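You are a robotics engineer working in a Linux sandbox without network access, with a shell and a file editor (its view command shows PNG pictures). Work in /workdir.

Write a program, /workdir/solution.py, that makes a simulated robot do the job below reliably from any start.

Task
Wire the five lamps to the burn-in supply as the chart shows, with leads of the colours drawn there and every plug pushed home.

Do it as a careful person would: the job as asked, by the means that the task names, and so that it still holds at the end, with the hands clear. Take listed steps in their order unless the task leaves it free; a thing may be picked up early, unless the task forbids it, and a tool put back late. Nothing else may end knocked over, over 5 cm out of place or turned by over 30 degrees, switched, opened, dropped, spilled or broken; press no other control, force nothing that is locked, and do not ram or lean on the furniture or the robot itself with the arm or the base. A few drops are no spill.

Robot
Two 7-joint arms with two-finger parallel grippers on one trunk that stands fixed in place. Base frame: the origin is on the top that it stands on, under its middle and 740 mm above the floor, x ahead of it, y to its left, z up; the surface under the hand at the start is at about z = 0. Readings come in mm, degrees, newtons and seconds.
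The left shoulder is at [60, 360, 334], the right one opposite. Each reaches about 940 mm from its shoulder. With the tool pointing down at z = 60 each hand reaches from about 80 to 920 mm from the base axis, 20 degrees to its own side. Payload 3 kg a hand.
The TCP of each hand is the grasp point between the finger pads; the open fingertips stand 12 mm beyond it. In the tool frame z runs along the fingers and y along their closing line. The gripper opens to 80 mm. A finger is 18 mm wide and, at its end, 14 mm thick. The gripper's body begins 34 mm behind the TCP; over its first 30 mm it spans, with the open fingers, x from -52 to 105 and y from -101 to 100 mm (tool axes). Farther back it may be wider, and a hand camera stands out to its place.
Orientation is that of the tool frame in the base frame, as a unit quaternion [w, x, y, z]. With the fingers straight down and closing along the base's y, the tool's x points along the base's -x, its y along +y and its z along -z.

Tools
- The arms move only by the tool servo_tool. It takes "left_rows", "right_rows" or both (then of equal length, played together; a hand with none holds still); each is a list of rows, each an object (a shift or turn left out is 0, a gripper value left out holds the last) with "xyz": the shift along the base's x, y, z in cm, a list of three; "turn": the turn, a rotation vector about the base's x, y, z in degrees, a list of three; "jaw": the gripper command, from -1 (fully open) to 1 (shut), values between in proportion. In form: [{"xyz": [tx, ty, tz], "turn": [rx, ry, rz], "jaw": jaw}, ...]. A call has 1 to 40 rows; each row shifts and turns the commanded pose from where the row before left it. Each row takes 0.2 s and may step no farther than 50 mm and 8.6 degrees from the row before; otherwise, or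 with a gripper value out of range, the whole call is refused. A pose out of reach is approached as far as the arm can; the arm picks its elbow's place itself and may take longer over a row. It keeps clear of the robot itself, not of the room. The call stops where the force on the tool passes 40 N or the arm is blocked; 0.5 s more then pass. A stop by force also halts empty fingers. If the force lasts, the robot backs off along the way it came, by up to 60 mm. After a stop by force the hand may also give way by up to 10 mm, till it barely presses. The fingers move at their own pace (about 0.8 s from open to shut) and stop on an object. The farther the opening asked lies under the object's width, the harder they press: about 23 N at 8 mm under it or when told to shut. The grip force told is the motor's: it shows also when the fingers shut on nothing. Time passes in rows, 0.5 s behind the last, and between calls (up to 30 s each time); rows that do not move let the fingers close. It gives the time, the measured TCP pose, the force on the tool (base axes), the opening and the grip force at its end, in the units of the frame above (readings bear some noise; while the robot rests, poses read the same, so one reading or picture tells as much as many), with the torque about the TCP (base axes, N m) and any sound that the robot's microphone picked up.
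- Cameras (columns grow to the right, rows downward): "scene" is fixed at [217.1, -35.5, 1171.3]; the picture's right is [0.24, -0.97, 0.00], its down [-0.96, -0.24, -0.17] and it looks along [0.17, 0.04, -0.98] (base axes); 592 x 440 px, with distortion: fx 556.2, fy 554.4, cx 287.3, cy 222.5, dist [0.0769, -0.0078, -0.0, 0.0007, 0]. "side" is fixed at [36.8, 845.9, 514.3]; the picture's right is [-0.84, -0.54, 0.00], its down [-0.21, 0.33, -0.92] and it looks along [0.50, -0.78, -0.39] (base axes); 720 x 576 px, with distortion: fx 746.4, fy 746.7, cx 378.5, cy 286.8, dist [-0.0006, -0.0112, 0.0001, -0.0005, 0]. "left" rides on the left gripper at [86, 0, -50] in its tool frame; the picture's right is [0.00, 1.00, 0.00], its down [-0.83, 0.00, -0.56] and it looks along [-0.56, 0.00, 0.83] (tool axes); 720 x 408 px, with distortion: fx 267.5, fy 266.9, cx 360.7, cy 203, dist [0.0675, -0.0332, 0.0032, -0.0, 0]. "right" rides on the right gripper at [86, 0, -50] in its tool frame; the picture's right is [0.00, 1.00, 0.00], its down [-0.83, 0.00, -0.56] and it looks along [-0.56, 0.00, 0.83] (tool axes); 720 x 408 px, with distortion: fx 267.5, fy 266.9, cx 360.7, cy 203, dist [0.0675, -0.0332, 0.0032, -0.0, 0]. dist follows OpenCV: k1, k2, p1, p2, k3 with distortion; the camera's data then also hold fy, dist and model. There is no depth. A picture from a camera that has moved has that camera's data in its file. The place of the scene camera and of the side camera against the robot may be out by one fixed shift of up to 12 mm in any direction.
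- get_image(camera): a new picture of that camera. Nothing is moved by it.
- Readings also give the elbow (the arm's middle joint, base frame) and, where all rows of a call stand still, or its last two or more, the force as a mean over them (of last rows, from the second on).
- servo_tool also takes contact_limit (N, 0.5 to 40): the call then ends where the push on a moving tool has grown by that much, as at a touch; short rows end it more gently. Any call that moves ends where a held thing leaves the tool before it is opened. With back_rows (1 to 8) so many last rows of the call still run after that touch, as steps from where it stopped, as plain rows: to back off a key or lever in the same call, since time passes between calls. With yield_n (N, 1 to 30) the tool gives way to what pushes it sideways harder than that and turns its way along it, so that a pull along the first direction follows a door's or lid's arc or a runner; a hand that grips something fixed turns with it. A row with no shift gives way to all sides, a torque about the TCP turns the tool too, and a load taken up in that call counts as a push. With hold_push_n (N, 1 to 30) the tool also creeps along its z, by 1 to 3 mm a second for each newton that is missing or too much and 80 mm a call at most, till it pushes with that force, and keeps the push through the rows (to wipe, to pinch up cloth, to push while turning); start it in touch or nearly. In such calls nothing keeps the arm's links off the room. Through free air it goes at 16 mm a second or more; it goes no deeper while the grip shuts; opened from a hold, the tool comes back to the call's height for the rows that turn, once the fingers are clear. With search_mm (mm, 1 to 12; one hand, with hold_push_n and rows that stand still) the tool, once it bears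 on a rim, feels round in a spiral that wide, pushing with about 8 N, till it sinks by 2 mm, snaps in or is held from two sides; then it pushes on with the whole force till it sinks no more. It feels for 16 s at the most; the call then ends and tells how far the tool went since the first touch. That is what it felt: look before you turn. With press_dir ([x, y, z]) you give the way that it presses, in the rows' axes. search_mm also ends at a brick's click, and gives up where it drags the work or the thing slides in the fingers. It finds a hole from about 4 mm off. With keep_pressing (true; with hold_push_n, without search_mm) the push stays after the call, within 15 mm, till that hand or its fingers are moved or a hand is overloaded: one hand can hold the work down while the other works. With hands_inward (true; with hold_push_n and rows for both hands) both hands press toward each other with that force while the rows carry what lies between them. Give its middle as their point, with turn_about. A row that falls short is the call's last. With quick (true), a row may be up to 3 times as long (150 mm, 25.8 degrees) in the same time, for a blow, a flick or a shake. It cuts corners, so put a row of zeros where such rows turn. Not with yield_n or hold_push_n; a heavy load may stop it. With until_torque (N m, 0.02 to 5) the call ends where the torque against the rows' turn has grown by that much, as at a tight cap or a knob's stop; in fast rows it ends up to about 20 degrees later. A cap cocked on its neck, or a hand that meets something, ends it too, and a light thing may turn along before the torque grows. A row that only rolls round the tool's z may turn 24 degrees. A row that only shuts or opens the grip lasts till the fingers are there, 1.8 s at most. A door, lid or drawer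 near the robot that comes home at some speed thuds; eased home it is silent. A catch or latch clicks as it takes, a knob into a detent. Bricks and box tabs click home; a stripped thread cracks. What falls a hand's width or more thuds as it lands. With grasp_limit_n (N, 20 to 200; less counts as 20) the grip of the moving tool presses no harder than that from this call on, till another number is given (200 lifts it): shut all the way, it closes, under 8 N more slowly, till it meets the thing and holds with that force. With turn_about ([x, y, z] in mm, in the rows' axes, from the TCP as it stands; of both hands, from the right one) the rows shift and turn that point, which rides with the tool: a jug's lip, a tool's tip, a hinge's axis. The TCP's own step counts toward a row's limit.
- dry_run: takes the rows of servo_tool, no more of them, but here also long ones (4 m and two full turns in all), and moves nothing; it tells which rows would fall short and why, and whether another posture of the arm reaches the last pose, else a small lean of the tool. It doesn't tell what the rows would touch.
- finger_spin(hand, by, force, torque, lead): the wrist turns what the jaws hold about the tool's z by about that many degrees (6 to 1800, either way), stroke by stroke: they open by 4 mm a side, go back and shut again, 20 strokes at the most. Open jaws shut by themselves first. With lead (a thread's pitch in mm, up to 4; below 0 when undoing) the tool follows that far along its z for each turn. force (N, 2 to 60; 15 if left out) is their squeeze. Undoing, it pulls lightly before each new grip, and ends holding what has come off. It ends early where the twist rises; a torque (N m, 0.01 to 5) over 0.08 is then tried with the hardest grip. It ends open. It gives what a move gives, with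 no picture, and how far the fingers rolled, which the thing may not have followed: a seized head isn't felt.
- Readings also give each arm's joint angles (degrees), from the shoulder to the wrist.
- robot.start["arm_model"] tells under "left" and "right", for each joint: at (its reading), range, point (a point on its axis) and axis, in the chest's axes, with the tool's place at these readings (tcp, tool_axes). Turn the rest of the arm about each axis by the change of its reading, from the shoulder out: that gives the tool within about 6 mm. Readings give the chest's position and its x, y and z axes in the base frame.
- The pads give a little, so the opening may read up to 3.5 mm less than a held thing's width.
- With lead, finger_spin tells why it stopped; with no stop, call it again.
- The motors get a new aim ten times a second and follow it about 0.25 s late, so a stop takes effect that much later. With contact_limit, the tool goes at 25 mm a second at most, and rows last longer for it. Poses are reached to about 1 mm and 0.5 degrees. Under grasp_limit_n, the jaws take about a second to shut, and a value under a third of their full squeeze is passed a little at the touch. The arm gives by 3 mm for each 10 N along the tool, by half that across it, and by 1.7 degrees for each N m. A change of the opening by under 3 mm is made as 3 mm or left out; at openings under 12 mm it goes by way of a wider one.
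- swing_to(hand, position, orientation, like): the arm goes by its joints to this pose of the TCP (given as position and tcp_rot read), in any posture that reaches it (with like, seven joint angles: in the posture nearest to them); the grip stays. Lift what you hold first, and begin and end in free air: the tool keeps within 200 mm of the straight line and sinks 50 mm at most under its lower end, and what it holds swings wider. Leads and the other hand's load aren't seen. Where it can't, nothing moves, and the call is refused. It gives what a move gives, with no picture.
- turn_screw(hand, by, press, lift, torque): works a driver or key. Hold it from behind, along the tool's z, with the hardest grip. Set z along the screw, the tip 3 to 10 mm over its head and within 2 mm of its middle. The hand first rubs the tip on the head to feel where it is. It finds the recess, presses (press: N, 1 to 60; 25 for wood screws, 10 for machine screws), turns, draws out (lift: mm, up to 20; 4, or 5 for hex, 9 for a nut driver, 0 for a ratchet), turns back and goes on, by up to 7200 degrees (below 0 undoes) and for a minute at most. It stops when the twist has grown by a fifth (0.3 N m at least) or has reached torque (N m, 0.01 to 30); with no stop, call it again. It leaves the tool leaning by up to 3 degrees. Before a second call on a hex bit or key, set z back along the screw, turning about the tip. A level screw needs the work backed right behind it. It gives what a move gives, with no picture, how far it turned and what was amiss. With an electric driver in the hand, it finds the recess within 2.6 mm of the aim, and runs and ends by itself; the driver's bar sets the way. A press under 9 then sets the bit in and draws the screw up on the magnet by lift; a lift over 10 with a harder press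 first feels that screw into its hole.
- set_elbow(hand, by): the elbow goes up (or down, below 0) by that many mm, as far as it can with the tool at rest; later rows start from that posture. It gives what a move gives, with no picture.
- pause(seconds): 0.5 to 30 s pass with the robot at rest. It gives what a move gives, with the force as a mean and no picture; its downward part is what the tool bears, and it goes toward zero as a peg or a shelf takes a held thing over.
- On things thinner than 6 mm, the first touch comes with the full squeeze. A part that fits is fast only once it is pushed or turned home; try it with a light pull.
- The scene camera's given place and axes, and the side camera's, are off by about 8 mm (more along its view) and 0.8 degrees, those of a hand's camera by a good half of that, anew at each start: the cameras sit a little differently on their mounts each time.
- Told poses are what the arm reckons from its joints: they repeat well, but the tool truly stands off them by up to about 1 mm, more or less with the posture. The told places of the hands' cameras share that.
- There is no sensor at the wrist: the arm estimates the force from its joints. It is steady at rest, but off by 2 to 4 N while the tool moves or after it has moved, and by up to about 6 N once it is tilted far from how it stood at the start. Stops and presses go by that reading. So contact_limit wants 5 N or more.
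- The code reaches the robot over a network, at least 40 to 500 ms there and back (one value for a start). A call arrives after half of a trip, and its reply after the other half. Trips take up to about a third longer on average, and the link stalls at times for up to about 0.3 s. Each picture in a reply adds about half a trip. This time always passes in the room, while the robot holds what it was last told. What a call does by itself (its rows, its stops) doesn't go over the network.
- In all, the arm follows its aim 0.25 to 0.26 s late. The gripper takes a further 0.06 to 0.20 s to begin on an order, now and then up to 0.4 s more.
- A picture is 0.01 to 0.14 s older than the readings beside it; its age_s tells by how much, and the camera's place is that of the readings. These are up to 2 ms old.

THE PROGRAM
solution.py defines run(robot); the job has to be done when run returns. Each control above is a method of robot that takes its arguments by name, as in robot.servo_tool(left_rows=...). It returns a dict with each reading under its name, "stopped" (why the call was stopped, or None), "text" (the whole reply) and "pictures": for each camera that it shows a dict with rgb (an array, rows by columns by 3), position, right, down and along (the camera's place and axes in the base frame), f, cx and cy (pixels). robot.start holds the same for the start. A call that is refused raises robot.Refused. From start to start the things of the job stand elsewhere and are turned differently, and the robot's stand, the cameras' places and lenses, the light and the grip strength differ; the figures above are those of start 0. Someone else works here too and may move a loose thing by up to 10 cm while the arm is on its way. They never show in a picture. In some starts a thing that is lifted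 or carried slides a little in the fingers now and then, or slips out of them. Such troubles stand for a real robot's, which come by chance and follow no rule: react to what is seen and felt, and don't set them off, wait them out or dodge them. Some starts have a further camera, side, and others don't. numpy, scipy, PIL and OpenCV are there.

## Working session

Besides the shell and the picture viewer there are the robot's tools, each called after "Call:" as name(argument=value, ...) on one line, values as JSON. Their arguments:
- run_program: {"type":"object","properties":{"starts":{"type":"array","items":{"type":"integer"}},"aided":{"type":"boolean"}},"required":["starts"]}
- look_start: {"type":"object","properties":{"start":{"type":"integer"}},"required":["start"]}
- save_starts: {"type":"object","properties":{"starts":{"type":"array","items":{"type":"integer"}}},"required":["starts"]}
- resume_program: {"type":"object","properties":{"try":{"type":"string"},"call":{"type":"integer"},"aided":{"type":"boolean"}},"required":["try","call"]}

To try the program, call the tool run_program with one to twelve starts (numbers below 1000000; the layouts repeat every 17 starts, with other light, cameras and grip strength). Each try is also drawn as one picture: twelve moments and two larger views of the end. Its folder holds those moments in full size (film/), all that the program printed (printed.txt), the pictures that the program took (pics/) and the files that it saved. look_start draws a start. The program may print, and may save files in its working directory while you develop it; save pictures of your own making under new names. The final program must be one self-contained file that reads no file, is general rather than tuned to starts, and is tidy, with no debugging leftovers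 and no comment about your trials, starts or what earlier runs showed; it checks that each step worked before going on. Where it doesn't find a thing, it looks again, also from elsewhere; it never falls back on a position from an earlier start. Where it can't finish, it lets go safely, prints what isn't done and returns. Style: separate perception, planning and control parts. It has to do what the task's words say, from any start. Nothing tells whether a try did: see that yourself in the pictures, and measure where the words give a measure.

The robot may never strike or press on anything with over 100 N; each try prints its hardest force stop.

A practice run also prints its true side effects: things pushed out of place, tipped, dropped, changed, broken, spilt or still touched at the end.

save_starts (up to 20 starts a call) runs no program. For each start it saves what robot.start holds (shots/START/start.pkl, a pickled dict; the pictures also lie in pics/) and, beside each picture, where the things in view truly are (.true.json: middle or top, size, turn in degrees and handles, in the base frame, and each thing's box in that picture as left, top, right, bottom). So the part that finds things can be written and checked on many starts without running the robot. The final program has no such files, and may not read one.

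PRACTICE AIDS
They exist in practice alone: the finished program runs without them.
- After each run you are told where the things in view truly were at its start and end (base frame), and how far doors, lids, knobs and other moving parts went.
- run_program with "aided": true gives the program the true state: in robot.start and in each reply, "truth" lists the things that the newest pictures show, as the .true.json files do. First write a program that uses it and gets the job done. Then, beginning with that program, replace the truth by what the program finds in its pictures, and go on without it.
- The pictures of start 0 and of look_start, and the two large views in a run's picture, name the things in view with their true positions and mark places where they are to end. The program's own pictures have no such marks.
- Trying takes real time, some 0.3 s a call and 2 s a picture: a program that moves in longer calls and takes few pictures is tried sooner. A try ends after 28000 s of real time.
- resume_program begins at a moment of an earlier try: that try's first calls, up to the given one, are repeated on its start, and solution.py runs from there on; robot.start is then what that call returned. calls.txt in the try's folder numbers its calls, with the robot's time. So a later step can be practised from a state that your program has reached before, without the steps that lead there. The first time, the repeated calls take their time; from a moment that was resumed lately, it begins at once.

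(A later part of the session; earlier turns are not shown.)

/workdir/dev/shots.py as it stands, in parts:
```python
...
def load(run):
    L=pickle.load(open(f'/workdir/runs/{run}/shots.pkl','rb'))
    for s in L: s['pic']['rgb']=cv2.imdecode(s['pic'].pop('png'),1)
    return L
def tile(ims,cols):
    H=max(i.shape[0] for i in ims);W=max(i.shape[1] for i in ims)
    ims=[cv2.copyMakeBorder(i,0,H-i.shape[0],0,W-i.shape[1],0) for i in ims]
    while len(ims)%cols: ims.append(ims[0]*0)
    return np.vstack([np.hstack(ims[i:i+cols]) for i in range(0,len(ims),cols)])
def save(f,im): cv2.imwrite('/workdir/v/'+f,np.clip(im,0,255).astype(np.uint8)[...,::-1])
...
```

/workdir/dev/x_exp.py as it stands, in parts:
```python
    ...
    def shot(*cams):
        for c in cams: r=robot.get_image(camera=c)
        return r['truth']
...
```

```bash
cd /workdir/dev; cat mm.py; grep -c "^ scene" ../runs/036_start117/log.txt; grep -n "^ scene\|^ connect\|^ tow\|^UNPLUG" ../runs/036_start117/log.txt | cut -c1-40 | awk -F: '{ if ($2 ~ /scene/) {printf "[%d] ", n++} else print $2 }' | cut -c1-60 | head -24
```

```text
# mm.py RUN:k,k,k ... : mosaics of chosen surveys of several runs (cropped)
from lib import *; from shots import *; import sys,re
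st=2.0; ims=[]
for arg in sys.argv[1:]:
    run,ks=arg.split(':'); L=load(run); log=open(f'/workdir/runs/{run}/log.txt').read().split('\n'); sv=[];cur=[]
    for l in log:
        m=re.search(r'shot(\d+)',l)
        if m and 'survey' in L[int(m[1])]['by']: cur.append(L[int(m[1])])
        if l.startswith(' scene'): sv.append([cur,[]]); cur=[]
        if sv and l.startswith((' connect',' tow')): sv[-1][1].append(l)
    xs=np.arange(600,70,-st); ys=np.arange(460,-540,-st); G=grid([0,0,5],heading(0),heading(90),xs,ys)
    px=lambda p:(int((460-p[1])/st),int((600-p[0])/st))
    for k in map(int,ks.split(',')):
        shots,notes=sv[k]; im=np.zeros(G.shape,np.float32); best=np.full(G.shape[:2],1e9)
        for s in shots[:3] if len(shots)<4 else [shots[0],shots[1],shots[4]]:
            v=View(s['pic']); d=np.linalg.norm((G-v.position)[...,:2]*[.5,1],axis=-1); d[~(v.shows(G)&(v.project(G)[...,1]<v.finger_row))]=1e9
            c=v.sample(G); c*=np.array([170,160,135])/np.median(c[d<1e8],axis=0)
            im[d<best]=c[d<best]; best=np.minimum(best,d)
        im=np.clip(im,0,255).astype(np.uint8); t=run[-2:]+':'+str(k)
        for n in notes:
            A=[np.array(x.replace(',',' ').split(),float) for x in re.findall(r'\[([-0-9., ]+)\]',n)]
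            t+=' '+n.split()[0]+' '+' '.join(re.findall(r"'(\w+)'",n)[:2]); cv2.circle(im,px(A[0]),9,(255,255,0),1)
            if 'None' not in n[-6:]: cv2.drawMarker(im,px(A[-1]),(255,0,255),0,12,1)
        cv2.putText(im,t,(4,14),0,.5,(0,255,255),1); ims.append(im)
save('a.png',tile(ims,3))
64
[0]  connect Hold(colour='black', hand='l
[1]  tow Hold(colour='orange', hand='righ
[2]  connect Hold(colour='orange', hand='
[3] [4]  connect Hold(colour='orange', hand=
[5]  connect Hold(colour='green', hand='
[6]  connect Hold(colour='green', hand='
[7] [8] UNPLUG ('green', 'lamp')
[9] [10] UNPLUG ('black', 'supply')
[11] [12] UNPLUG ('orange', 'lamp')
[13] [14] UNPLUG ('black', 'supply')
[15] [16]  connect Hold(colour='black', hand='
[17]  connect Hold(colour='black', hand='
[18]  tow Hold(colour='black', hand='left
[19] [20]  tow Hold(colour='black', hand='left
[21] [22]  tow Hold(colour='black', hand='left
[23] [24]  tow Hold(colour='black', hand='left
[25] [26]  tow Hold(colour='black', hand='left
[27] [28]  tow Hold(colour='black', hand='left
[29] [30]  tow Hold(colour='black', hand='left
[31] [32]  tow Hold(colour='orange', hand='lef
[33]  connect Hold(colour='orange', hand=
[34]  tow Hold(colour='orange', hand='rig
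[35]  connect Hold(colour='orange', hand=
[36] [37]  tow Hold(colour='black', hand='left
```

```bash
cd /workdir/dev; python3 mm.py 036_start117:0,1,2,3,5,6,7,9,11,13,15,17
```

```text
(no output)
```

View /workdir/v/a.png

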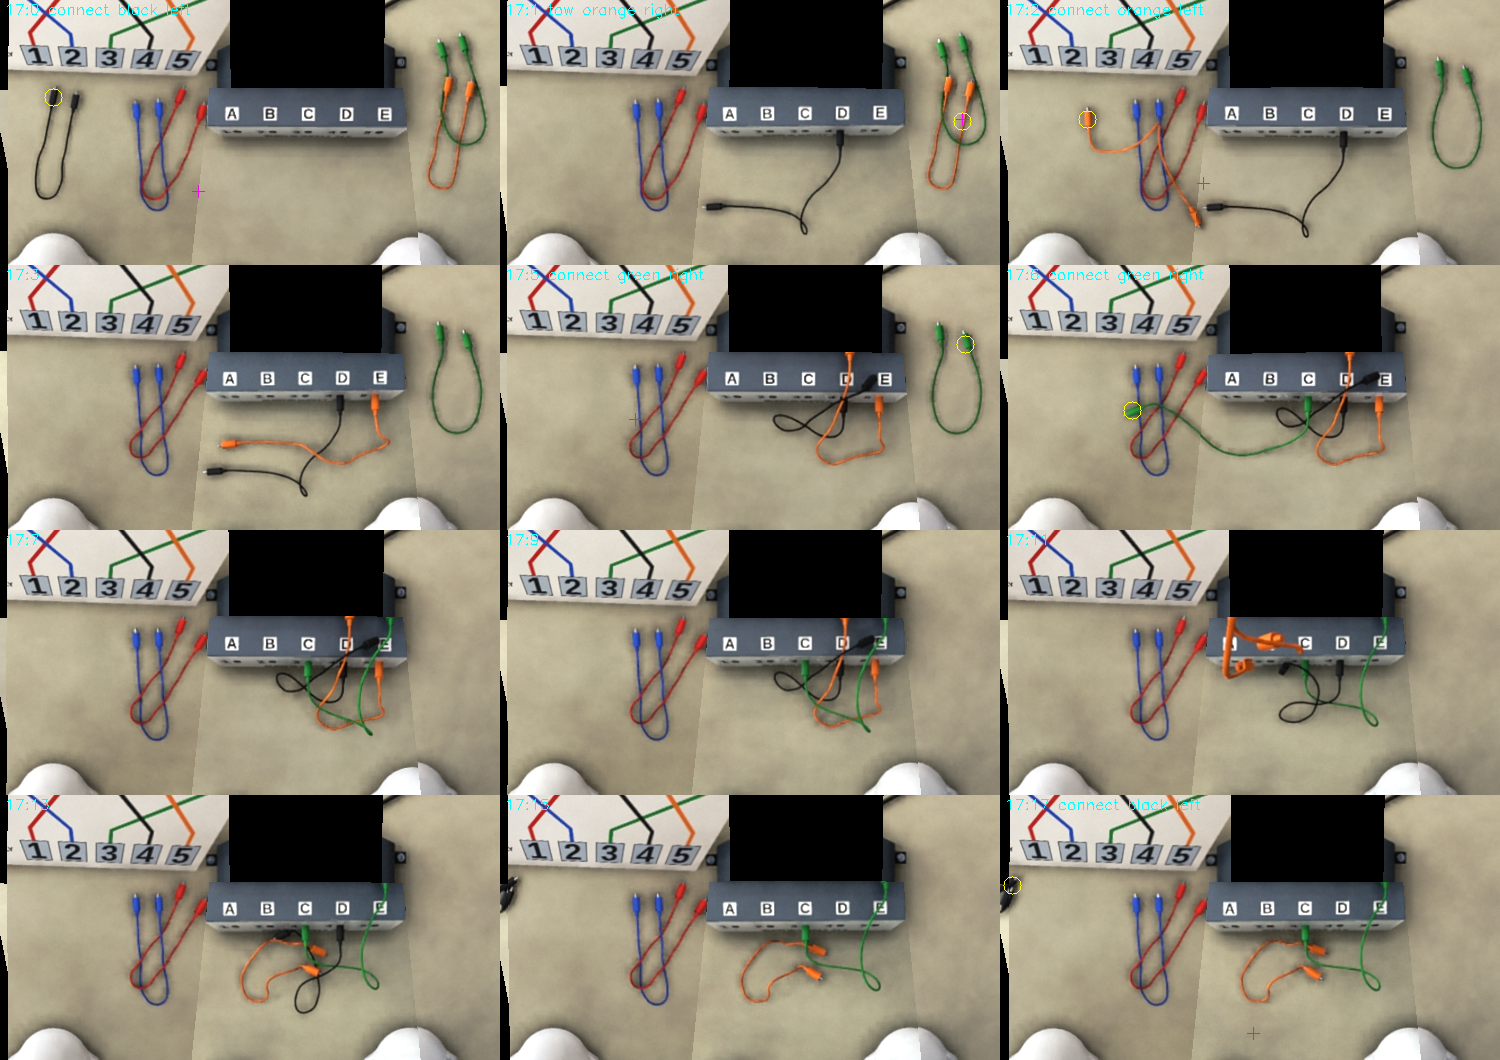

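```bash
cd /workdir/dev; grep -B4 "MISSED black" ../runs/036_start117/log.txt | grep "image\|close" | sed -E 's/([0-9]\.[0-9])[0-9]+/\1/g' | cut -c1-170 | head -40; python3 - <<'E'
from lib import *; from shots import *
import re
ims=[]
for run in ('036_start117',):
    log=open(f'/workdir/runs/{run}/log.txt').read().split('\n'); L=load(run); last=None
    for l in log:
        m=re.search(r'shot(\d+)',l)
        if m: last=int(m[1])
        if l.startswith('MISSED'):
            a=L[last]['pic']['rgb'][::-1,::-1].copy(); cv2.putText(a,f"{run} {last}",(2,14),0,.5,(0,255,255)); ims.append(a)
save('a.png',tile([ims[i] for i in (0,1,3,4)],2))
E
```

```text
  #400 image left shot105
  close None
  #411 image left shot109
  close None
  #422 image left shot113
  close None
  #487 image left shot136
  close Hold(colour='black', hand='left', pose=Pose(xyz=array([418.5, 561.8,  14.7]), yaw=52.3, pitch=-15.0), opening=60.0, cost=13.5, place=array([428.4, 548.4,   2. ]),
  #514 image left shot147
  close Hold(colour='black', hand='left', pose=Pose(xyz=array([404.3, 544.3,  14.7]), yaw=57.2, pitch=-15.0), opening=28.0, cost=14.6, place=array([401.8, 540.4,   2. ]),
  #541 image left shot158
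  close Hold(colour='black', hand='left', pose=Pose(xyz=array([438.3, 573.2,  14.9]), yaw=-103.4, pitch=18.0), opening=32.0, cost=13.2, place=array([436.6, 569.7,   2. ])
  #568 image left shot169
  close Hold(colour='black', hand='left', pose=Pose(xyz=array([358.1, 504.1,  14.9]), yaw=42.8, pitch=18.0), opening=79, cost=9.9, place=array([376.7, 489.4,   2. ]), yaw
  #595 image left shot180
  close Hold(colour='black', hand='left', pose=Pose(xyz=array([393.6, 446.5,  14.5]), yaw=-25.3, pitch=0.0), opening=28.0, cost=7.3, place=array([395.4, 445.7,   7. ]), y
  #734 image left shot217
  close Hold(colour='black', hand='left', pose=Pose(xyz=array([403.6, 557.1,  13. ]), yaw=-126.2, pitch=0.0), opening=44.0, cost=17.0, place=array([410.1, 552.4,   2. ]),
  #761 image left shot228
  close Hold(colour='black', hand='left', pose=Pose(xyz=array([359. , 504.7,  13. ]), yaw=44.1, pitch=0.0), opening=79, cost=12.1, place=array([376.4, 486.7,   2. ]), yaw
  #788 image left shot239
  close Hold(colour='black', hand='left', pose=Pose(xyz=array([421.2, 569.5,  13. ]), yaw=-117.0, pitch=0.0), opening=28.0, cost=15.3, place=array([421.2, 569.5,   2. ]),
  #815 image left shot250
  close Hold(colour='black', hand='left', pose=Pose(xyz=array([393.6, 446.3,  14.5]), yaw=-24.7, pitch=0.0), opening=28.0, cost=7.2, place=array([395.5, 445.5,   7. ]), y
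  #842 image left shot261
  close Hold(colour='black', hand='left', pose=Pose(xyz=array([402.5, 541.7,  14.7]), yaw=58.4, pitch=-15.0), opening=28.0, cost=14.4, place=array([400.1, 537.7,   2. ]),
  #1052 image left shot325
  close None
  #1144 image left shot352
  close Hold(colour='black', hand='left', pose=Pose(xyz=array([387.1, 421.5,  13. ]), yaw=-4.6, pitch=0.0), opening=79, cost=9.2, place=array([389.1, 446.4,   2. ]), yaw=
  #1171 image left shot363
  close Hold(colour='black', hand='left', pose=Pose(xyz=array([419. , 560.7,  14.9]), yaw=-132.8, pitch=18.0), opening=52.0, cost=8.7, place=array([423.6, 551.6,   2. ]),
```

View /workdir/v/a.png

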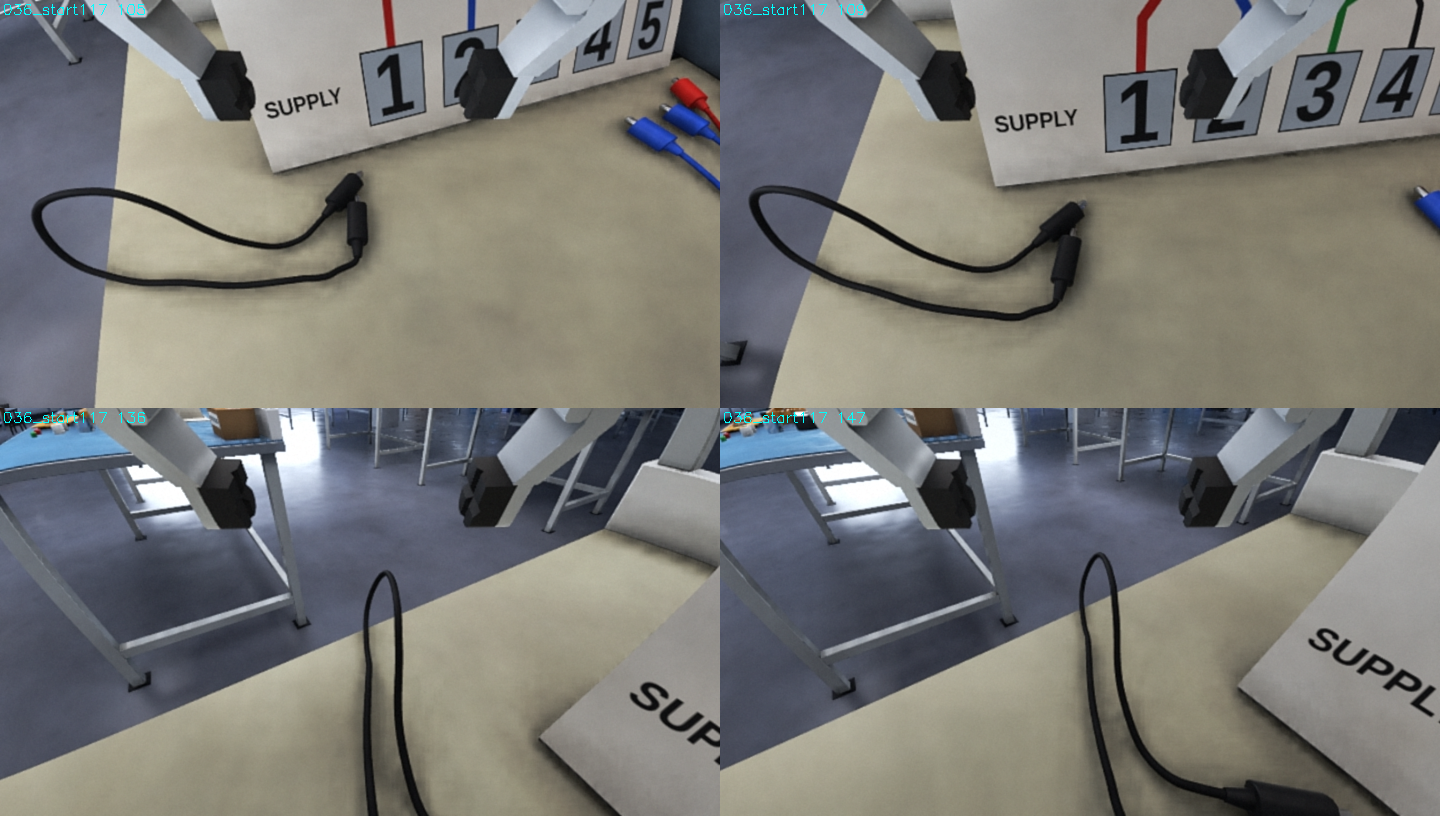

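```bash
cd /workdir; wc -l src/*.py; cat src/00_head.py; cat src/40_job.py
```

```text
  151 src/00_head.py
   66 src/10_view.py
   73 src/11_supply.py
   55 src/12_chart.py
   92 src/13_leads.py
   81 src/14_scene.py
  463 src/20_plan.py
  130 src/30_arms.py
  402 src/40_job.py
 1513 total
"""Wire the five lamps to the burn-in supply as the chart shows."""
import re
from collections import Counter, namedtuple
from contextlib import suppress
from heapq import merge
from itertools import chain, islice, product

import cv2
import numpy as np
from scipy.optimize import least_squares, minimize
from scipy.ndimage import map_coordinates
from scipy.spatial import ConvexHull, cKDTree
from scipy.spatial.transform import Rotation

HANDS = ("left", "right")
SIDE = {"left": 1, "right": -1}
COLOURS = ("red", "orange", "green", "blue", "black")
HUES = np.array([0.0, -28.0, -145.0, 103.0])
EDGE_SATURATIONS = (0.55, 0.6, 0.36, 0.63)
UP, NOWHERE = np.array([0.0, 0.0, 1.0]), np.zeros((0, 3))
FINGERTIP_FROM_CAMERA = np.array([0.0, 28.0, 94.0])
FINGERS_DOWN = np.diag([-1.0, 1.0, -1.0])

SOCKET_PITCH = 65.0
SOCKETS = {
    "supply": np.array([[0.0, SOCKET_PITCH * (2 - i), 40.0] for i in range(5)]),
    "lamp": np.array([[80.0, SOCKET_PITCH * (2 - i), 98.0] for i in range(5)]),
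}
SOCKET_RADIUS = 7.0
LENS_X, LENS_Z, LENS_RADIUS = 109.0, 132.0, 19.0
CHART_LEAN, CHART_PITCH, CHART_TILES = np.radians(28.0), 66.7, 229.0
CHART_STUBS = {"lamp": 191.0, "supply": 86.0}
PLUG_RADIUS, PLUG_FRONT, PLUG_BACK, PLUG_END, PIN = 7.0, 14.0, 12.0, 24.0, 10.0
CABLE_LENGTH, SHADOW_WIDTH, TRACE_STEP = 400.0, 6.0, 6.0

SHOULDER, WRIST = np.array([60.0, 360.0, 334.0]), 210.0
GRASP_OPENING, GRASP_HEIGHT, GRASP_BEHIND = 28.0, 14.5, 2.0
CABLE_DROP, CABLE_RECOIL = 88.0, 42.0
CLEARANCE, STAND_OFF = 4.0, 26.0
FAIR_GRASP, WORST_GRASP, MOVING_COST = 4.0, 6.5, 2.0
HANG_HEIGHT, HANG_BEHIND, HOIST, TOW_HEIGHT = 440.0, 55.0, 140.0, 110.0
LOOK_HEIGHT, OVER_LAMPS, TRAVEL_HEIGHT = 110.0, 180.0, 320.0
LOW_BERTH, HIGH_BERTH = 275.0, 330.0
SUPPLY_BERTH = (-40.0, 200.0)
SNAG_FORCE, PUSH_FORCE, MOST_STEPS = 12.0, 22.0, 40
PLUG_WIDTHS, CABLE_WIDTHS = (12.0, 14.9), (0.7, 4.4)
PINCH_PITCHES = (0.0, -15.0, 18.0, 32.0)


def other(hand):
    return HANDS[1 - HANDS.index(hand)]


def turn(axis, degrees):
    c, s = np.cos(np.radians(degrees)), np.sin(np.radians(degrees))
    return np.array([[c, -s, 0], [s, c, 0], [0, 0, 1]] if axis == "z" else [[c, 0, s], [0, 1, 0], [-s, 0, c]])


def heading(yaw):
    return np.array([np.cos(np.radians(yaw)), np.sin(np.radians(yaw)), 0.0])


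def bearing(vector):
    return float(np.degrees(np.arctan2(vector[1], vector[0])))


def wrap(degrees):
    return (degrees + 180.0) % 360.0 - 180.0


class Frame:
    """A frame standing on the table: an origin and a turn about the vertical."""

    def __init__(self, x, y, yaw):
        self.origin, self.yaw = np.array([x, y, 0.0]), yaw
        self.axes = turn("z", yaw)

    def world(self, points):
        return np.asarray(points, float) @ self.axes.T + self.origin

    def local(self, points):
        return (np.asarray(points, float) - self.origin) @ self.axes


class Pose(namedtuple("Pose", "xyz yaw pitch", defaults=(0.0, 0.0))):
    """A hand's pose."""

    @property
    def axes(self):
        return turn("z", self.yaw) @ turn("y", self.pitch) @ FINGERS_DOWN

    def shifted(self, shift):
        return self._replace(xyz=np.asarray(self.xyz, float) + shift)

    def at_height(self, z):
        return self._replace(xyz=np.array([self.xyz[0], self.xyz[1], z]))


def pose_at(x, y, z, yaw=0.0, pitch=0.0):
    return Pose(np.array([x, y, z], float), yaw, pitch)


def box(low, high):
    return np.array([[x, y, z] for x in (low[0], high[0]) for y in (low[1], high[1]) for z in (low[2], high[2])], float)


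class Solid:
    """A convex obstacle."""

    def __init__(self, corners):
        planes = np.unique(ConvexHull(corners).equations.round(5), axis=0).astype(np.float32)
        self.normals, self.offsets = planes[:, :3], planes[:, 3]

    def clearance(self, points):
        return (np.asarray(points, np.float32) @ self.normals.T + self.offsets).max(axis=-1)

    def hides(self, eye, points, margin):
        """Which of the points lie behind the solid, or in it, as seen from the eye."""
        enter, leave = np.zeros(points.shape[:-1]), np.ones(points.shape[:-1])
        for normal, offset in zip(self.normals, self.offsets - margin):
            near, far = eye @ normal + offset, points @ normal + offset
            crossing = near / np.where(far == near, 1e-9, near - far)
            if near > 0:
                enter = np.maximum(enter, np.where(far < near, crossing, 2.0))
            else:
                leave = np.minimum(leave, np.where(far > near, crossing, 1.0))
        return enter <= leave


def supply_solids(supply):
    parts = [((0, -173, 0), (171, 173, 69)), ((79, -161, 69), (141, 161, 135)),
             ((17, -199, 0), (45, 199, 12)), ((125, -199, 0), (153, 199, 12))]
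    return [Solid(supply.world(box(*part))) for part in parts]


def on_chart(along, up):
    """A point of the chart's face, in the chart's frame."""
    along, up = np.broadcast_arrays(along, up)
    return np.stack([up * np.sin(CHART_LEAN), along, up * np.cos(CHART_LEAN)], -1)


def chart_solid(chart):
    sides = np.array([-178.0, 246.0])
    return Solid(chart.world(np.vstack([on_chart(sides, 0.0), on_chart(sides, 303.0), on_chart(sides, 0.0) + [195, 0, 0]])))


OPEN_TABLE = Solid(box((-20, -640, 0), (640, 640, 100)))
ROBOT_SOLIDS = [Solid(box((-90, -70, 0), (70, 70, 600)))] + [
    Solid(box((-100, 360 * side - 105, 0), (140, 360 * side + 100, 400))) for side in (1, -1)]


class GiveUp(Exception):
    """The job cannot go on."""


class Job:
    """Runs the work: look, take a plug, push it home, check, and so on till all ten are in."""

    def __init__(self, robot):
        self.arms = Arms(robot)
        self.plan = None
        self.last_hand = "left"

    def view_from(self, hand, pose):
        self.arms.travel(hand, pose, opening=80)
        return self.arms.look(hand)

    def study(self):
        """Find and read the chart, find the supply, and fit both cameras to it."""
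        chart, wiring = self.study_chart()
        supply, supplies = self.find_supply(), {}
        for hand in HANDS:
            self.arms.mounts[hand], supplies[hand] = self.calibrate(hand, supply)
            self.last_hand = hand
        self.plan = Planner(supplies, chart, wiring)

    def study_chart(self):
        for pose in (pose_at(400, 340, 380, 0, -22), pose_at(330, 250, 400, 0, -15), pose_at(450, 450, 380, 0, -22),
                     pose_at(380, 0, 400, 0, -22), pose_at(330, -200, 400, -20, -22)):
            view = self.view_from("left", pose)
            chart = find_chart(view)
            wiring = chart and read_chart(view, chart)
            if wiring:
                return chart, wiring
        raise GiveUp("the chart could not be read")

    def find_supply(self):
        for pose in (pose_at(430, 0, 380, 0, 15), pose_at(430, -150, 400, 0, 10), pose_at(520, 150, 420, 0, 10)):
            supply = find_supply(self.view_from("left", pose))
            if supply:
                return supply
        raise GiveUp("the supply was not found")

    def calibrate(self, hand, supply):
        pictures, side = [], SIDE[hand]
        self.arms.travel(hand, Pose(supply.world([-50, -40 * side, TRAVEL_HEIGHT]), supply.yaw), opening=80)
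        for views in (((-50, 0, 175, 0, -15), (-40, 70, 150, -35, -10), (-55, 0, 90, 0, 0), (-50, -60, 150, 10, -10)),
                      ((-70, -30, 120, 0, -10), (-30, -90, 170, 20, -5), (-40, 20, 140, -20, 0))):
            for x, y, z, yaw, pitch in views:
                pose = Pose(supply.world([x, y * side, z]), supply.yaw + yaw * side, pitch)
                while reach_margin(hand, pose) < 15:
                    pose = pose.shifted(-10 * side * supply.axes[:, 1])
                self.arms.move(hand, pose)
                pictures.append(self.arms.look(hand).picture)
            result = calibrate(pictures, supply)
            if result:
                return result
        raise GiveUp("the supply's sockets were not found")

    def survey(self, wide=False):
        """Map the table in front of the supply and on both sides of it."""
        maps = []
        for hand in (self.last_hand, other(self.last_hand)):
            maps += [TableMap(self.view_from(hand, pose), low, high, 1.5, self.plan.solids())
                     for pose, low, high in self.plan.lookouts(hand, not maps, wide)]
            self.arms.park(hand)
        return Scene(maps, self.plan.supply)

    def close_look(self, hand, height):
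        place = self.arms.aim[hand].xyz
        table = TableMap(self.arms.look(hand), place - 120, place + 120, 0.8, self.plan.solids(), height)
        return Scene([table], self.plan.supply)

    def aim_at(self, hold, exact):
        """Hover over a hold and look at it again from close by. Gives the hold as it is seen now, or None."""
        arms, hand, colour = self.arms, hold.hand, hold.colour
        if not arms.travel(hand, hold.pose.at_height(LOOK_HEIGHT), opening=80):
            return None
        for _ in range(3):
            hover = arms.aim[hand]
            if hold.plug:
                scene = self.close_look(hand, PLUG_RADIUS)
                plug = min(scene.plugs_of(colour), key=lambda plug: np.linalg.norm(plug.xyz - hold.place), default=None)
                seen = plug and self.plan.grasp(scene, plug, hand, exact)
            else:
                seen = self.plan.pinch(self.close_look(hand, 2.0), colour, hand, hold.place, hold.yaw, hold.pose.pitch)
            print("  close", seen)
            if not seen or seen.cost > WORST_GRASP or abs(seen.pose.yaw - hover.yaw) > 60:
                return None
            hold = seen._replace(ahead=hold.ahead)
            if np.linalg.norm((hold.pose.xyz - hover.xyz)[:2]) < 30 and abs(hold.pose.yaw - hover.yaw) < 15:
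                return hold
            if not arms.move(hand, hold.pose.at_height(LOOK_HEIGHT)):
                return None
        return None

    def touch_down(self, hand, pose):
        self.arms.move(hand, pose.shifted(6.5 * UP), contact_limit=8)
        if not self.arms.move(hand, pose, contact_limit=6, stride=0.8):
            self.arms.move(hand, self.arms.aim[hand].shifted(1.2 * UP))

    def shut_on(self, hold):
        """Lower the fingers round a hold and shut them; for a cable, which may arch, also higher up.

        Tells whether they hold what they should.
        """
        arms, hand = self.arms, hold.hand
        if arms.move(hand, hold.pose.shifted(65 * UP), hold.pose.shifted(18 * UP), opening=hold.opening, stride=25):
            self.touch_down(hand, hold.pose if hold.plug else hold.pose.shifted(-3.5 * UP))
            arms.shut(hand)
        for _ in range(3):
            if not hold.plug and arms.opening(hand) < CABLE_WIDTHS[0]:
                print(" higher")
                arms.move(hand, opening=hold.opening, rest=3)
                arms.move(hand, arms.aim[hand].shifted(16 * UP))
                arms.shut(hand)
        return self.holds(hold)

    def holds(self, hold):
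        low, high = PLUG_WIDTHS if hold.plug else CABLE_WIDTHS
        return low < self.arms.opening(hold.hand) < high

    def let_go(self, hand, back=0.0, opening=GRASP_OPENING):
        self.arms.move(hand, opening=opening, rest=4)
        clear = self.arms.aim[hand].shifted(-back * heading(self.arms.aim[hand].yaw))
        self.arms.move(hand, clear, clear.shifted(60 * UP), stride=20)

    def take(self, hold, exact):
        """Take a loose plug or a cable. Gives the hold as taken, or None."""
        self.last_hand = hold.hand
        seen = self.aim_at(hold, exact)
        if seen and self.shut_on(seen):
            return seen
        if seen:
            self.let_go(hold.hand)
        print("MISSED", hold.colour, bool(seen))
        self.plan.failures.append(hold)
        return None

    def take_seated(self, hold):
        """Take hold of a plug in its socket. Tells whether that worked."""
        self.last_hand = hold.hand
        return self.arms.travel(hold.hand, hold.pose.shifted(65 * UP), opening=hold.opening) and self.shut_on(hold)

    def carry(self, hold, poses):
        """Carry a hold through the poses, gently in case the lead is caught. Tells whether it got there.

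        At the end of a high stretch the elbow is raised, or it would stay in the arm's way on the way down.
        """
        self.plan.on_top = hold.colour
        top = max((count for count, pose in enumerate(poses, 1) if pose.xyz[2] > TRAVEL_HEIGHT), default=len(poses))
        if top < len(poses):
            if not self.carry(hold, poses[:top]):
                return False
            self.arms.raise_elbow(hold.hand)
            poses = poses[top:]
        return self.holds(hold) and self.arms.move(hold.hand, *poses, contact_limit=SNAG_FORCE) and self.holds(hold)

    def lay(self, hold, way):
        """Carry a hold along a way that ends on the table, and leave it there. Tells whether it got there.

        A cable is let go while it still hangs: pressed down, it springs up and hooks onto a finger.
        """
        if not way:
            return False
        end = way[-1].shifted((18 if hold.plug else max(CABLE_DROP, 0.7 * abs(hold.ahead))) * UP)
        if not self.carry(hold, [*(pose for pose in way[:-1] if pose.xyz[2] > end.xyz[2]), end]):
            return False
        if hold.plug:
            self.touch_down(hold.hand, way[-1])
        self.let_go(hold.hand, opening=GRASP_OPENING if hold.plug else 80)
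        return True

    def release(self, hand):
        """Lower whatever a hand still holds till it rests on something, and let go."""
        opening = self.arms.opening(hand)
        if CABLE_WIDTHS[0] < opening < GRASP_OPENING - 8:
            height = GRASP_HEIGHT + (CABLE_DROP if opening < CABLE_WIDTHS[1] else 5)
            self.arms.move(hand, self.arms.aim[hand].at_height(height), contact_limit=8)
        self.let_go(hand)

    def put_back(self, hold, way):
        """Bring a lead that is caught back along its way, and press home the plug that it has tugged at."""
        tugged = "force" in (self.arms.state["stopped"] or "")
        self.plan.failures.append(hold)
        if not self.lay(hold, retraced([hold.pose, *way], self.arms.position(hold.hand))):
            self.release(hold.hand)
        if tugged and (hold.colour, "supply") in self.plan.plugged:
            self.reseat((hold.colour, "supply"))

    def way_down(self, scene, hold):
        """The best way along which the arm can lay down what it holds; empty if there is none."""
        layings = self.plan.layings(hold, self.arms.aim[hold.hand], self.plan.landings(scene, hold.colour))
        for _, landing, way in islice(layings, 24):
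            if self.arms.can(hold.hand, *way):
                print(" landing", landing)
                self.plan.used_spots.append((hold.colour, landing.xyz))
                return way
        return []

    def set_aside(self, scene, hold):
        """Lay a plug that is held before its socket down on the table. Where it is caught, try to put it in instead."""
        start, way = self.arms.aim[hold.hand], self.way_down(scene, hold)
        if not self.lay(hold, way):
            print("FAILED aside", hold.colour)
            self.plan.failures.append(hold)
            if not (self.carry(hold, retraced([start, *way], self.arms.position(hold.hand))) and self.plug_in(hold)):
                self.release(hold.hand)

    def move_lead(self, scene, hold):
        """Lay a lead out afresh, so that a plug of it can be grasped."""
        print(" tow", hold)
        taken = self.take(hold, exact=False)
        if taken:
            way = self.way_down(scene, taken)
            if not self.lay(taken, way):
                print("FAILED lay", hold.colour)
                self.put_back(taken, way)

    def rock(self, hand, seat, snaps):
        """Press a plug that jams in its socket's mouth, and tilt it up and down about that till it snaps in."""
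        arms, axis = self.arms, heading(seat.yaw)
        mouth = seat.xyz + (PLUG_FRONT + GRASP_BEHIND) * axis - (GRASP_HEIGHT - PLUG_RADIUS) * UP
        for pitch in (0, -7, -14, -21, 0, 7):
            if arms.heard["snap"] == snaps:
                start = arms.aim[hand]
                tilted = start._replace(pitch=pitch)
                arms.press(hand, axis, PUSH_FORCE, tilted._replace(xyz=mouth + tilted.axes @ start.axes.T @ (start.xyz - mouth)),
                           spin=1.5, rest=4)
                print("   pushed again", pitch)

    def regrip(self, hand, seat):
        """Let a plug that sticks halfway settle in its socket, take it farther back and press it."""
        axis = heading(seat.yaw)
        print("REGRIP")
        self.arms.move(hand, opening=GRASP_OPENING - 6, rest=2)
        self.arms.move(hand, seat.shifted(-7 * axis), stride=5)
        self.arms.shut(hand)
        if self.arms.opening(hand) > PLUG_WIDTHS[0]:
            self.arms.press(hand, axis, PUSH_FORCE, rest=6)

    def push_home(self, hold):
        """Feel the held plug into its socket. Tells whether it snapped in."""
        arms, hand = self.arms, hold.hand
        seat = self.plan.seat(hand, hold.colour)
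        axis, snaps = heading(seat.yaw), arms.heard["snap"]

        def short():
            return (seat.xyz - arms.position(hand)) @ axis

        for up in (0, 5, -4):
            if not self.carry(hold, [seat.shifted(up * UP - STAND_OFF * axis)]):
                return False
            arms.look(hand)
            arms.move(hand, seat.shifted(up * UP - (PIN + 4) * axis), stride=2, contact_limit=6)
            arms.press(hand, axis, PUSH_FORCE - 2, rest=3, search_mm=5)
            if arms.state["stopped"] or short() < 7.5:
                self.rock(hand, seat, snaps)
            stuck = short() < 4
            if stuck and arms.heard["snap"] == snaps:
                self.regrip(hand, seat)
            print("   pushed", hold.colour, hand, np.round(Frame(*seat.xyz[:2], seat.yaw).local(arms.position(hand)) - seat.xyz[2] * UP, 1), arms.heard["snap"] - snaps)
            if arms.heard["snap"] > snaps:
                return True
            arms.move(hand, arms.aim[hand].shifted((short() - STAND_OFF) * axis), stride=10)
            if stuck:
                break
        return False

    def plug_in(self, hold):
        """Push the held plug home and leave it there. Tells whether that worked."""
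        if not self.push_home(hold):
            return False
        self.plan.plugged.append((hold.colour, self.plan.next_row(hold.colour)))
        self.let_go(hold.hand, back=15)
        return True

    def connect(self, scene, hold, spot):
        """Take a plug, bring it to its socket and push it home."""
        print(" connect", hold, self.plan.next_row(hold.colour), spot)
        taken = self.take(hold, exact=True)
        if not taken:
            return
        self.arms.look(hold.hand)
        if spot is not None:
            self.plan.used_spots.append((hold.colour, spot))
        way = self.plan.carry_way(taken, spot)
        if not self.carry(taken, way):
            print("FAILED carry", hold.colour)
            self.put_back(taken, way)
        elif self.plug_in(taken):
            self.plan.stuck = []
        else:
            print("FAILED push", hold.colour)
            self.set_aside(scene, taken)

    def unplug(self, scene, end):
        """Pull a plug out and lay it on the table, drawing its lead out straight."""
        print("UNPLUG", end)
        hold, pops = self.plan.seated_hold(*end), self.arms.heard["pop"]
        if self.take_seated(hold):
            self.arms.move(hold.hand, hold.pose.shifted(-STAND_OFF * heading(hold.yaw)), stride=5)
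            self.arms.heard["pop"] = pops
            self.plan.plugged.remove(end)
            self.set_aside(scene, hold._replace(pose=hold.pose.at_height(GRASP_HEIGHT)))
        else:
            self.plan.failures.append(hold)
            self.leave_socket(hold, end)

    def leave_socket(self, hold, end):
        """Open the fingers at a socket; where they had got down and shut on nothing, its plug is out. Tells whether it is."""
        down = self.arms.position(hold.hand)[2] < hold.pose.xyz[2] + 3
        empty = down and self.arms.opening(hold.hand) < PLUG_WIDTHS[0]
        if empty:
            self.plan.plugged.remove(end)
        self.let_go(hold.hand, back=15)
        return empty

    def reseat(self, end):
        """Feel whether a plug is still in its socket, and press it home. Tells whether it had come loose."""
        hold, snaps = self.plan.seated_hold(*end), self.arms.heard["snap"]
        print(" reseat", end)
        if self.take_seated(hold):
            self.arms.press(hold.hand, heading(hold.yaw), PUSH_FORCE, rest=6)
        return self.leave_socket(hold, end) or self.arms.heard["snap"] > snaps

    def inspect(self):
        """Look whether the plugs are still in, and feel for as many more loose ones as were heard to pop."""
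        plan, hand = self.plan, self.last_hand
        pops = self.arms.heard.pop("pop", 0)
        view = self.view_from(hand, Pose(plan.supply.world([65, 0, 330]), plan.supply.yaw, 25))
        cover = {(colour, row): seat_cover(view, plan.supplies[hand], row, plan.wiring[colour][row], colour)
                 for colour, row in plan.plugged}
        print("inspect", pops, [round(value, 2) for value in cover.values()])
        for end in sorted(cover, key=cover.get):
            if cover[end] < 0.1 and end[1] == "supply":
                plan.plugged.remove(end)
                pops -= 1
            elif cover[end] < 0.2 or pops > 0:
                pops -= self.reseat(end)

    def confirm(self):
        """Check all plugs, and press the lamps' ones once more: a tug on a cable can ease them out without a sound."""
        self.inspect()
        for colour in COLOURS:
            if not self.plan.undone():
                self.reseat((colour, "lamp"))
        return not (self.plan.undone() or self.arms.heard["pop"])

    def attempt(self, scene, leads, worst):
        """Do the most promising task on these leads that the arm can. Tells whether there was one."""
        for _, hold, way, connects, spot in islice(self.plan.tasks(scene, leads, worst), 60):
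            if self.arms.can(hold.hand, *self.arms.way_to(hold.hand, hold.pose), *way):
                if connects:
                    self.connect(scene, hold, spot)
                else:
                    self.move_lead(scene, hold)
                return True
        return False

    def step(self):
        """Look at the table and do something for the leads that are due; else free them; else try any lead anew."""
        plan = self.plan
        for wide, worst in ((False, FAIR_GRASP), (True, WORST_GRASP)):
            scene = self.survey(wide)
            print(" scene", [(p.colour, *np.round(p.xyz[:2]).tolist(), round(p.yaw), round(p.score, 2), len(scene.cable_of(p))) for p in scene.plugs])
            if self.attempt(scene, plan.wanted(any_lead=wide), worst):
                return
        end, plan.stuck = plan.to_unplug(scene), plan.wanted()
        if end:
            self.unplug(scene, end)
            return
        print("ANEW")
        plan.stuck, plan.failures = [], plan.failures[-1:]
        if not self.attempt(scene, plan.undone(), WORST_GRASP):
            raise GiveUp("no way was found to take the remaining leads")

    def work(self):
        self.study()
        for steps in range(MOST_STEPS):
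            if self.arms.heard["pop"]:
                self.inspect()
            elif self.plan.undone():
                self.step()
            elif self.confirm():
                print("done in", steps)
                return
        raise GiveUp("too many attempts failed")

    def withdraw(self):
        for hand in (self.last_hand, other(self.last_hand)):
            if self.arms.opening(hand) < GRASP_OPENING - 8:
                self.release(hand)
            self.arms.park(hand)


def run(robot):
    job = Job(robot)
    try:
        job.work()
    except (GiveUp, robot.Refused) as trouble:
        print(f"Not done: {trouble}. Leads not known to be wired:", *(job.plan.undone() if job.plan else COLOURS))
    job.withdraw()
```

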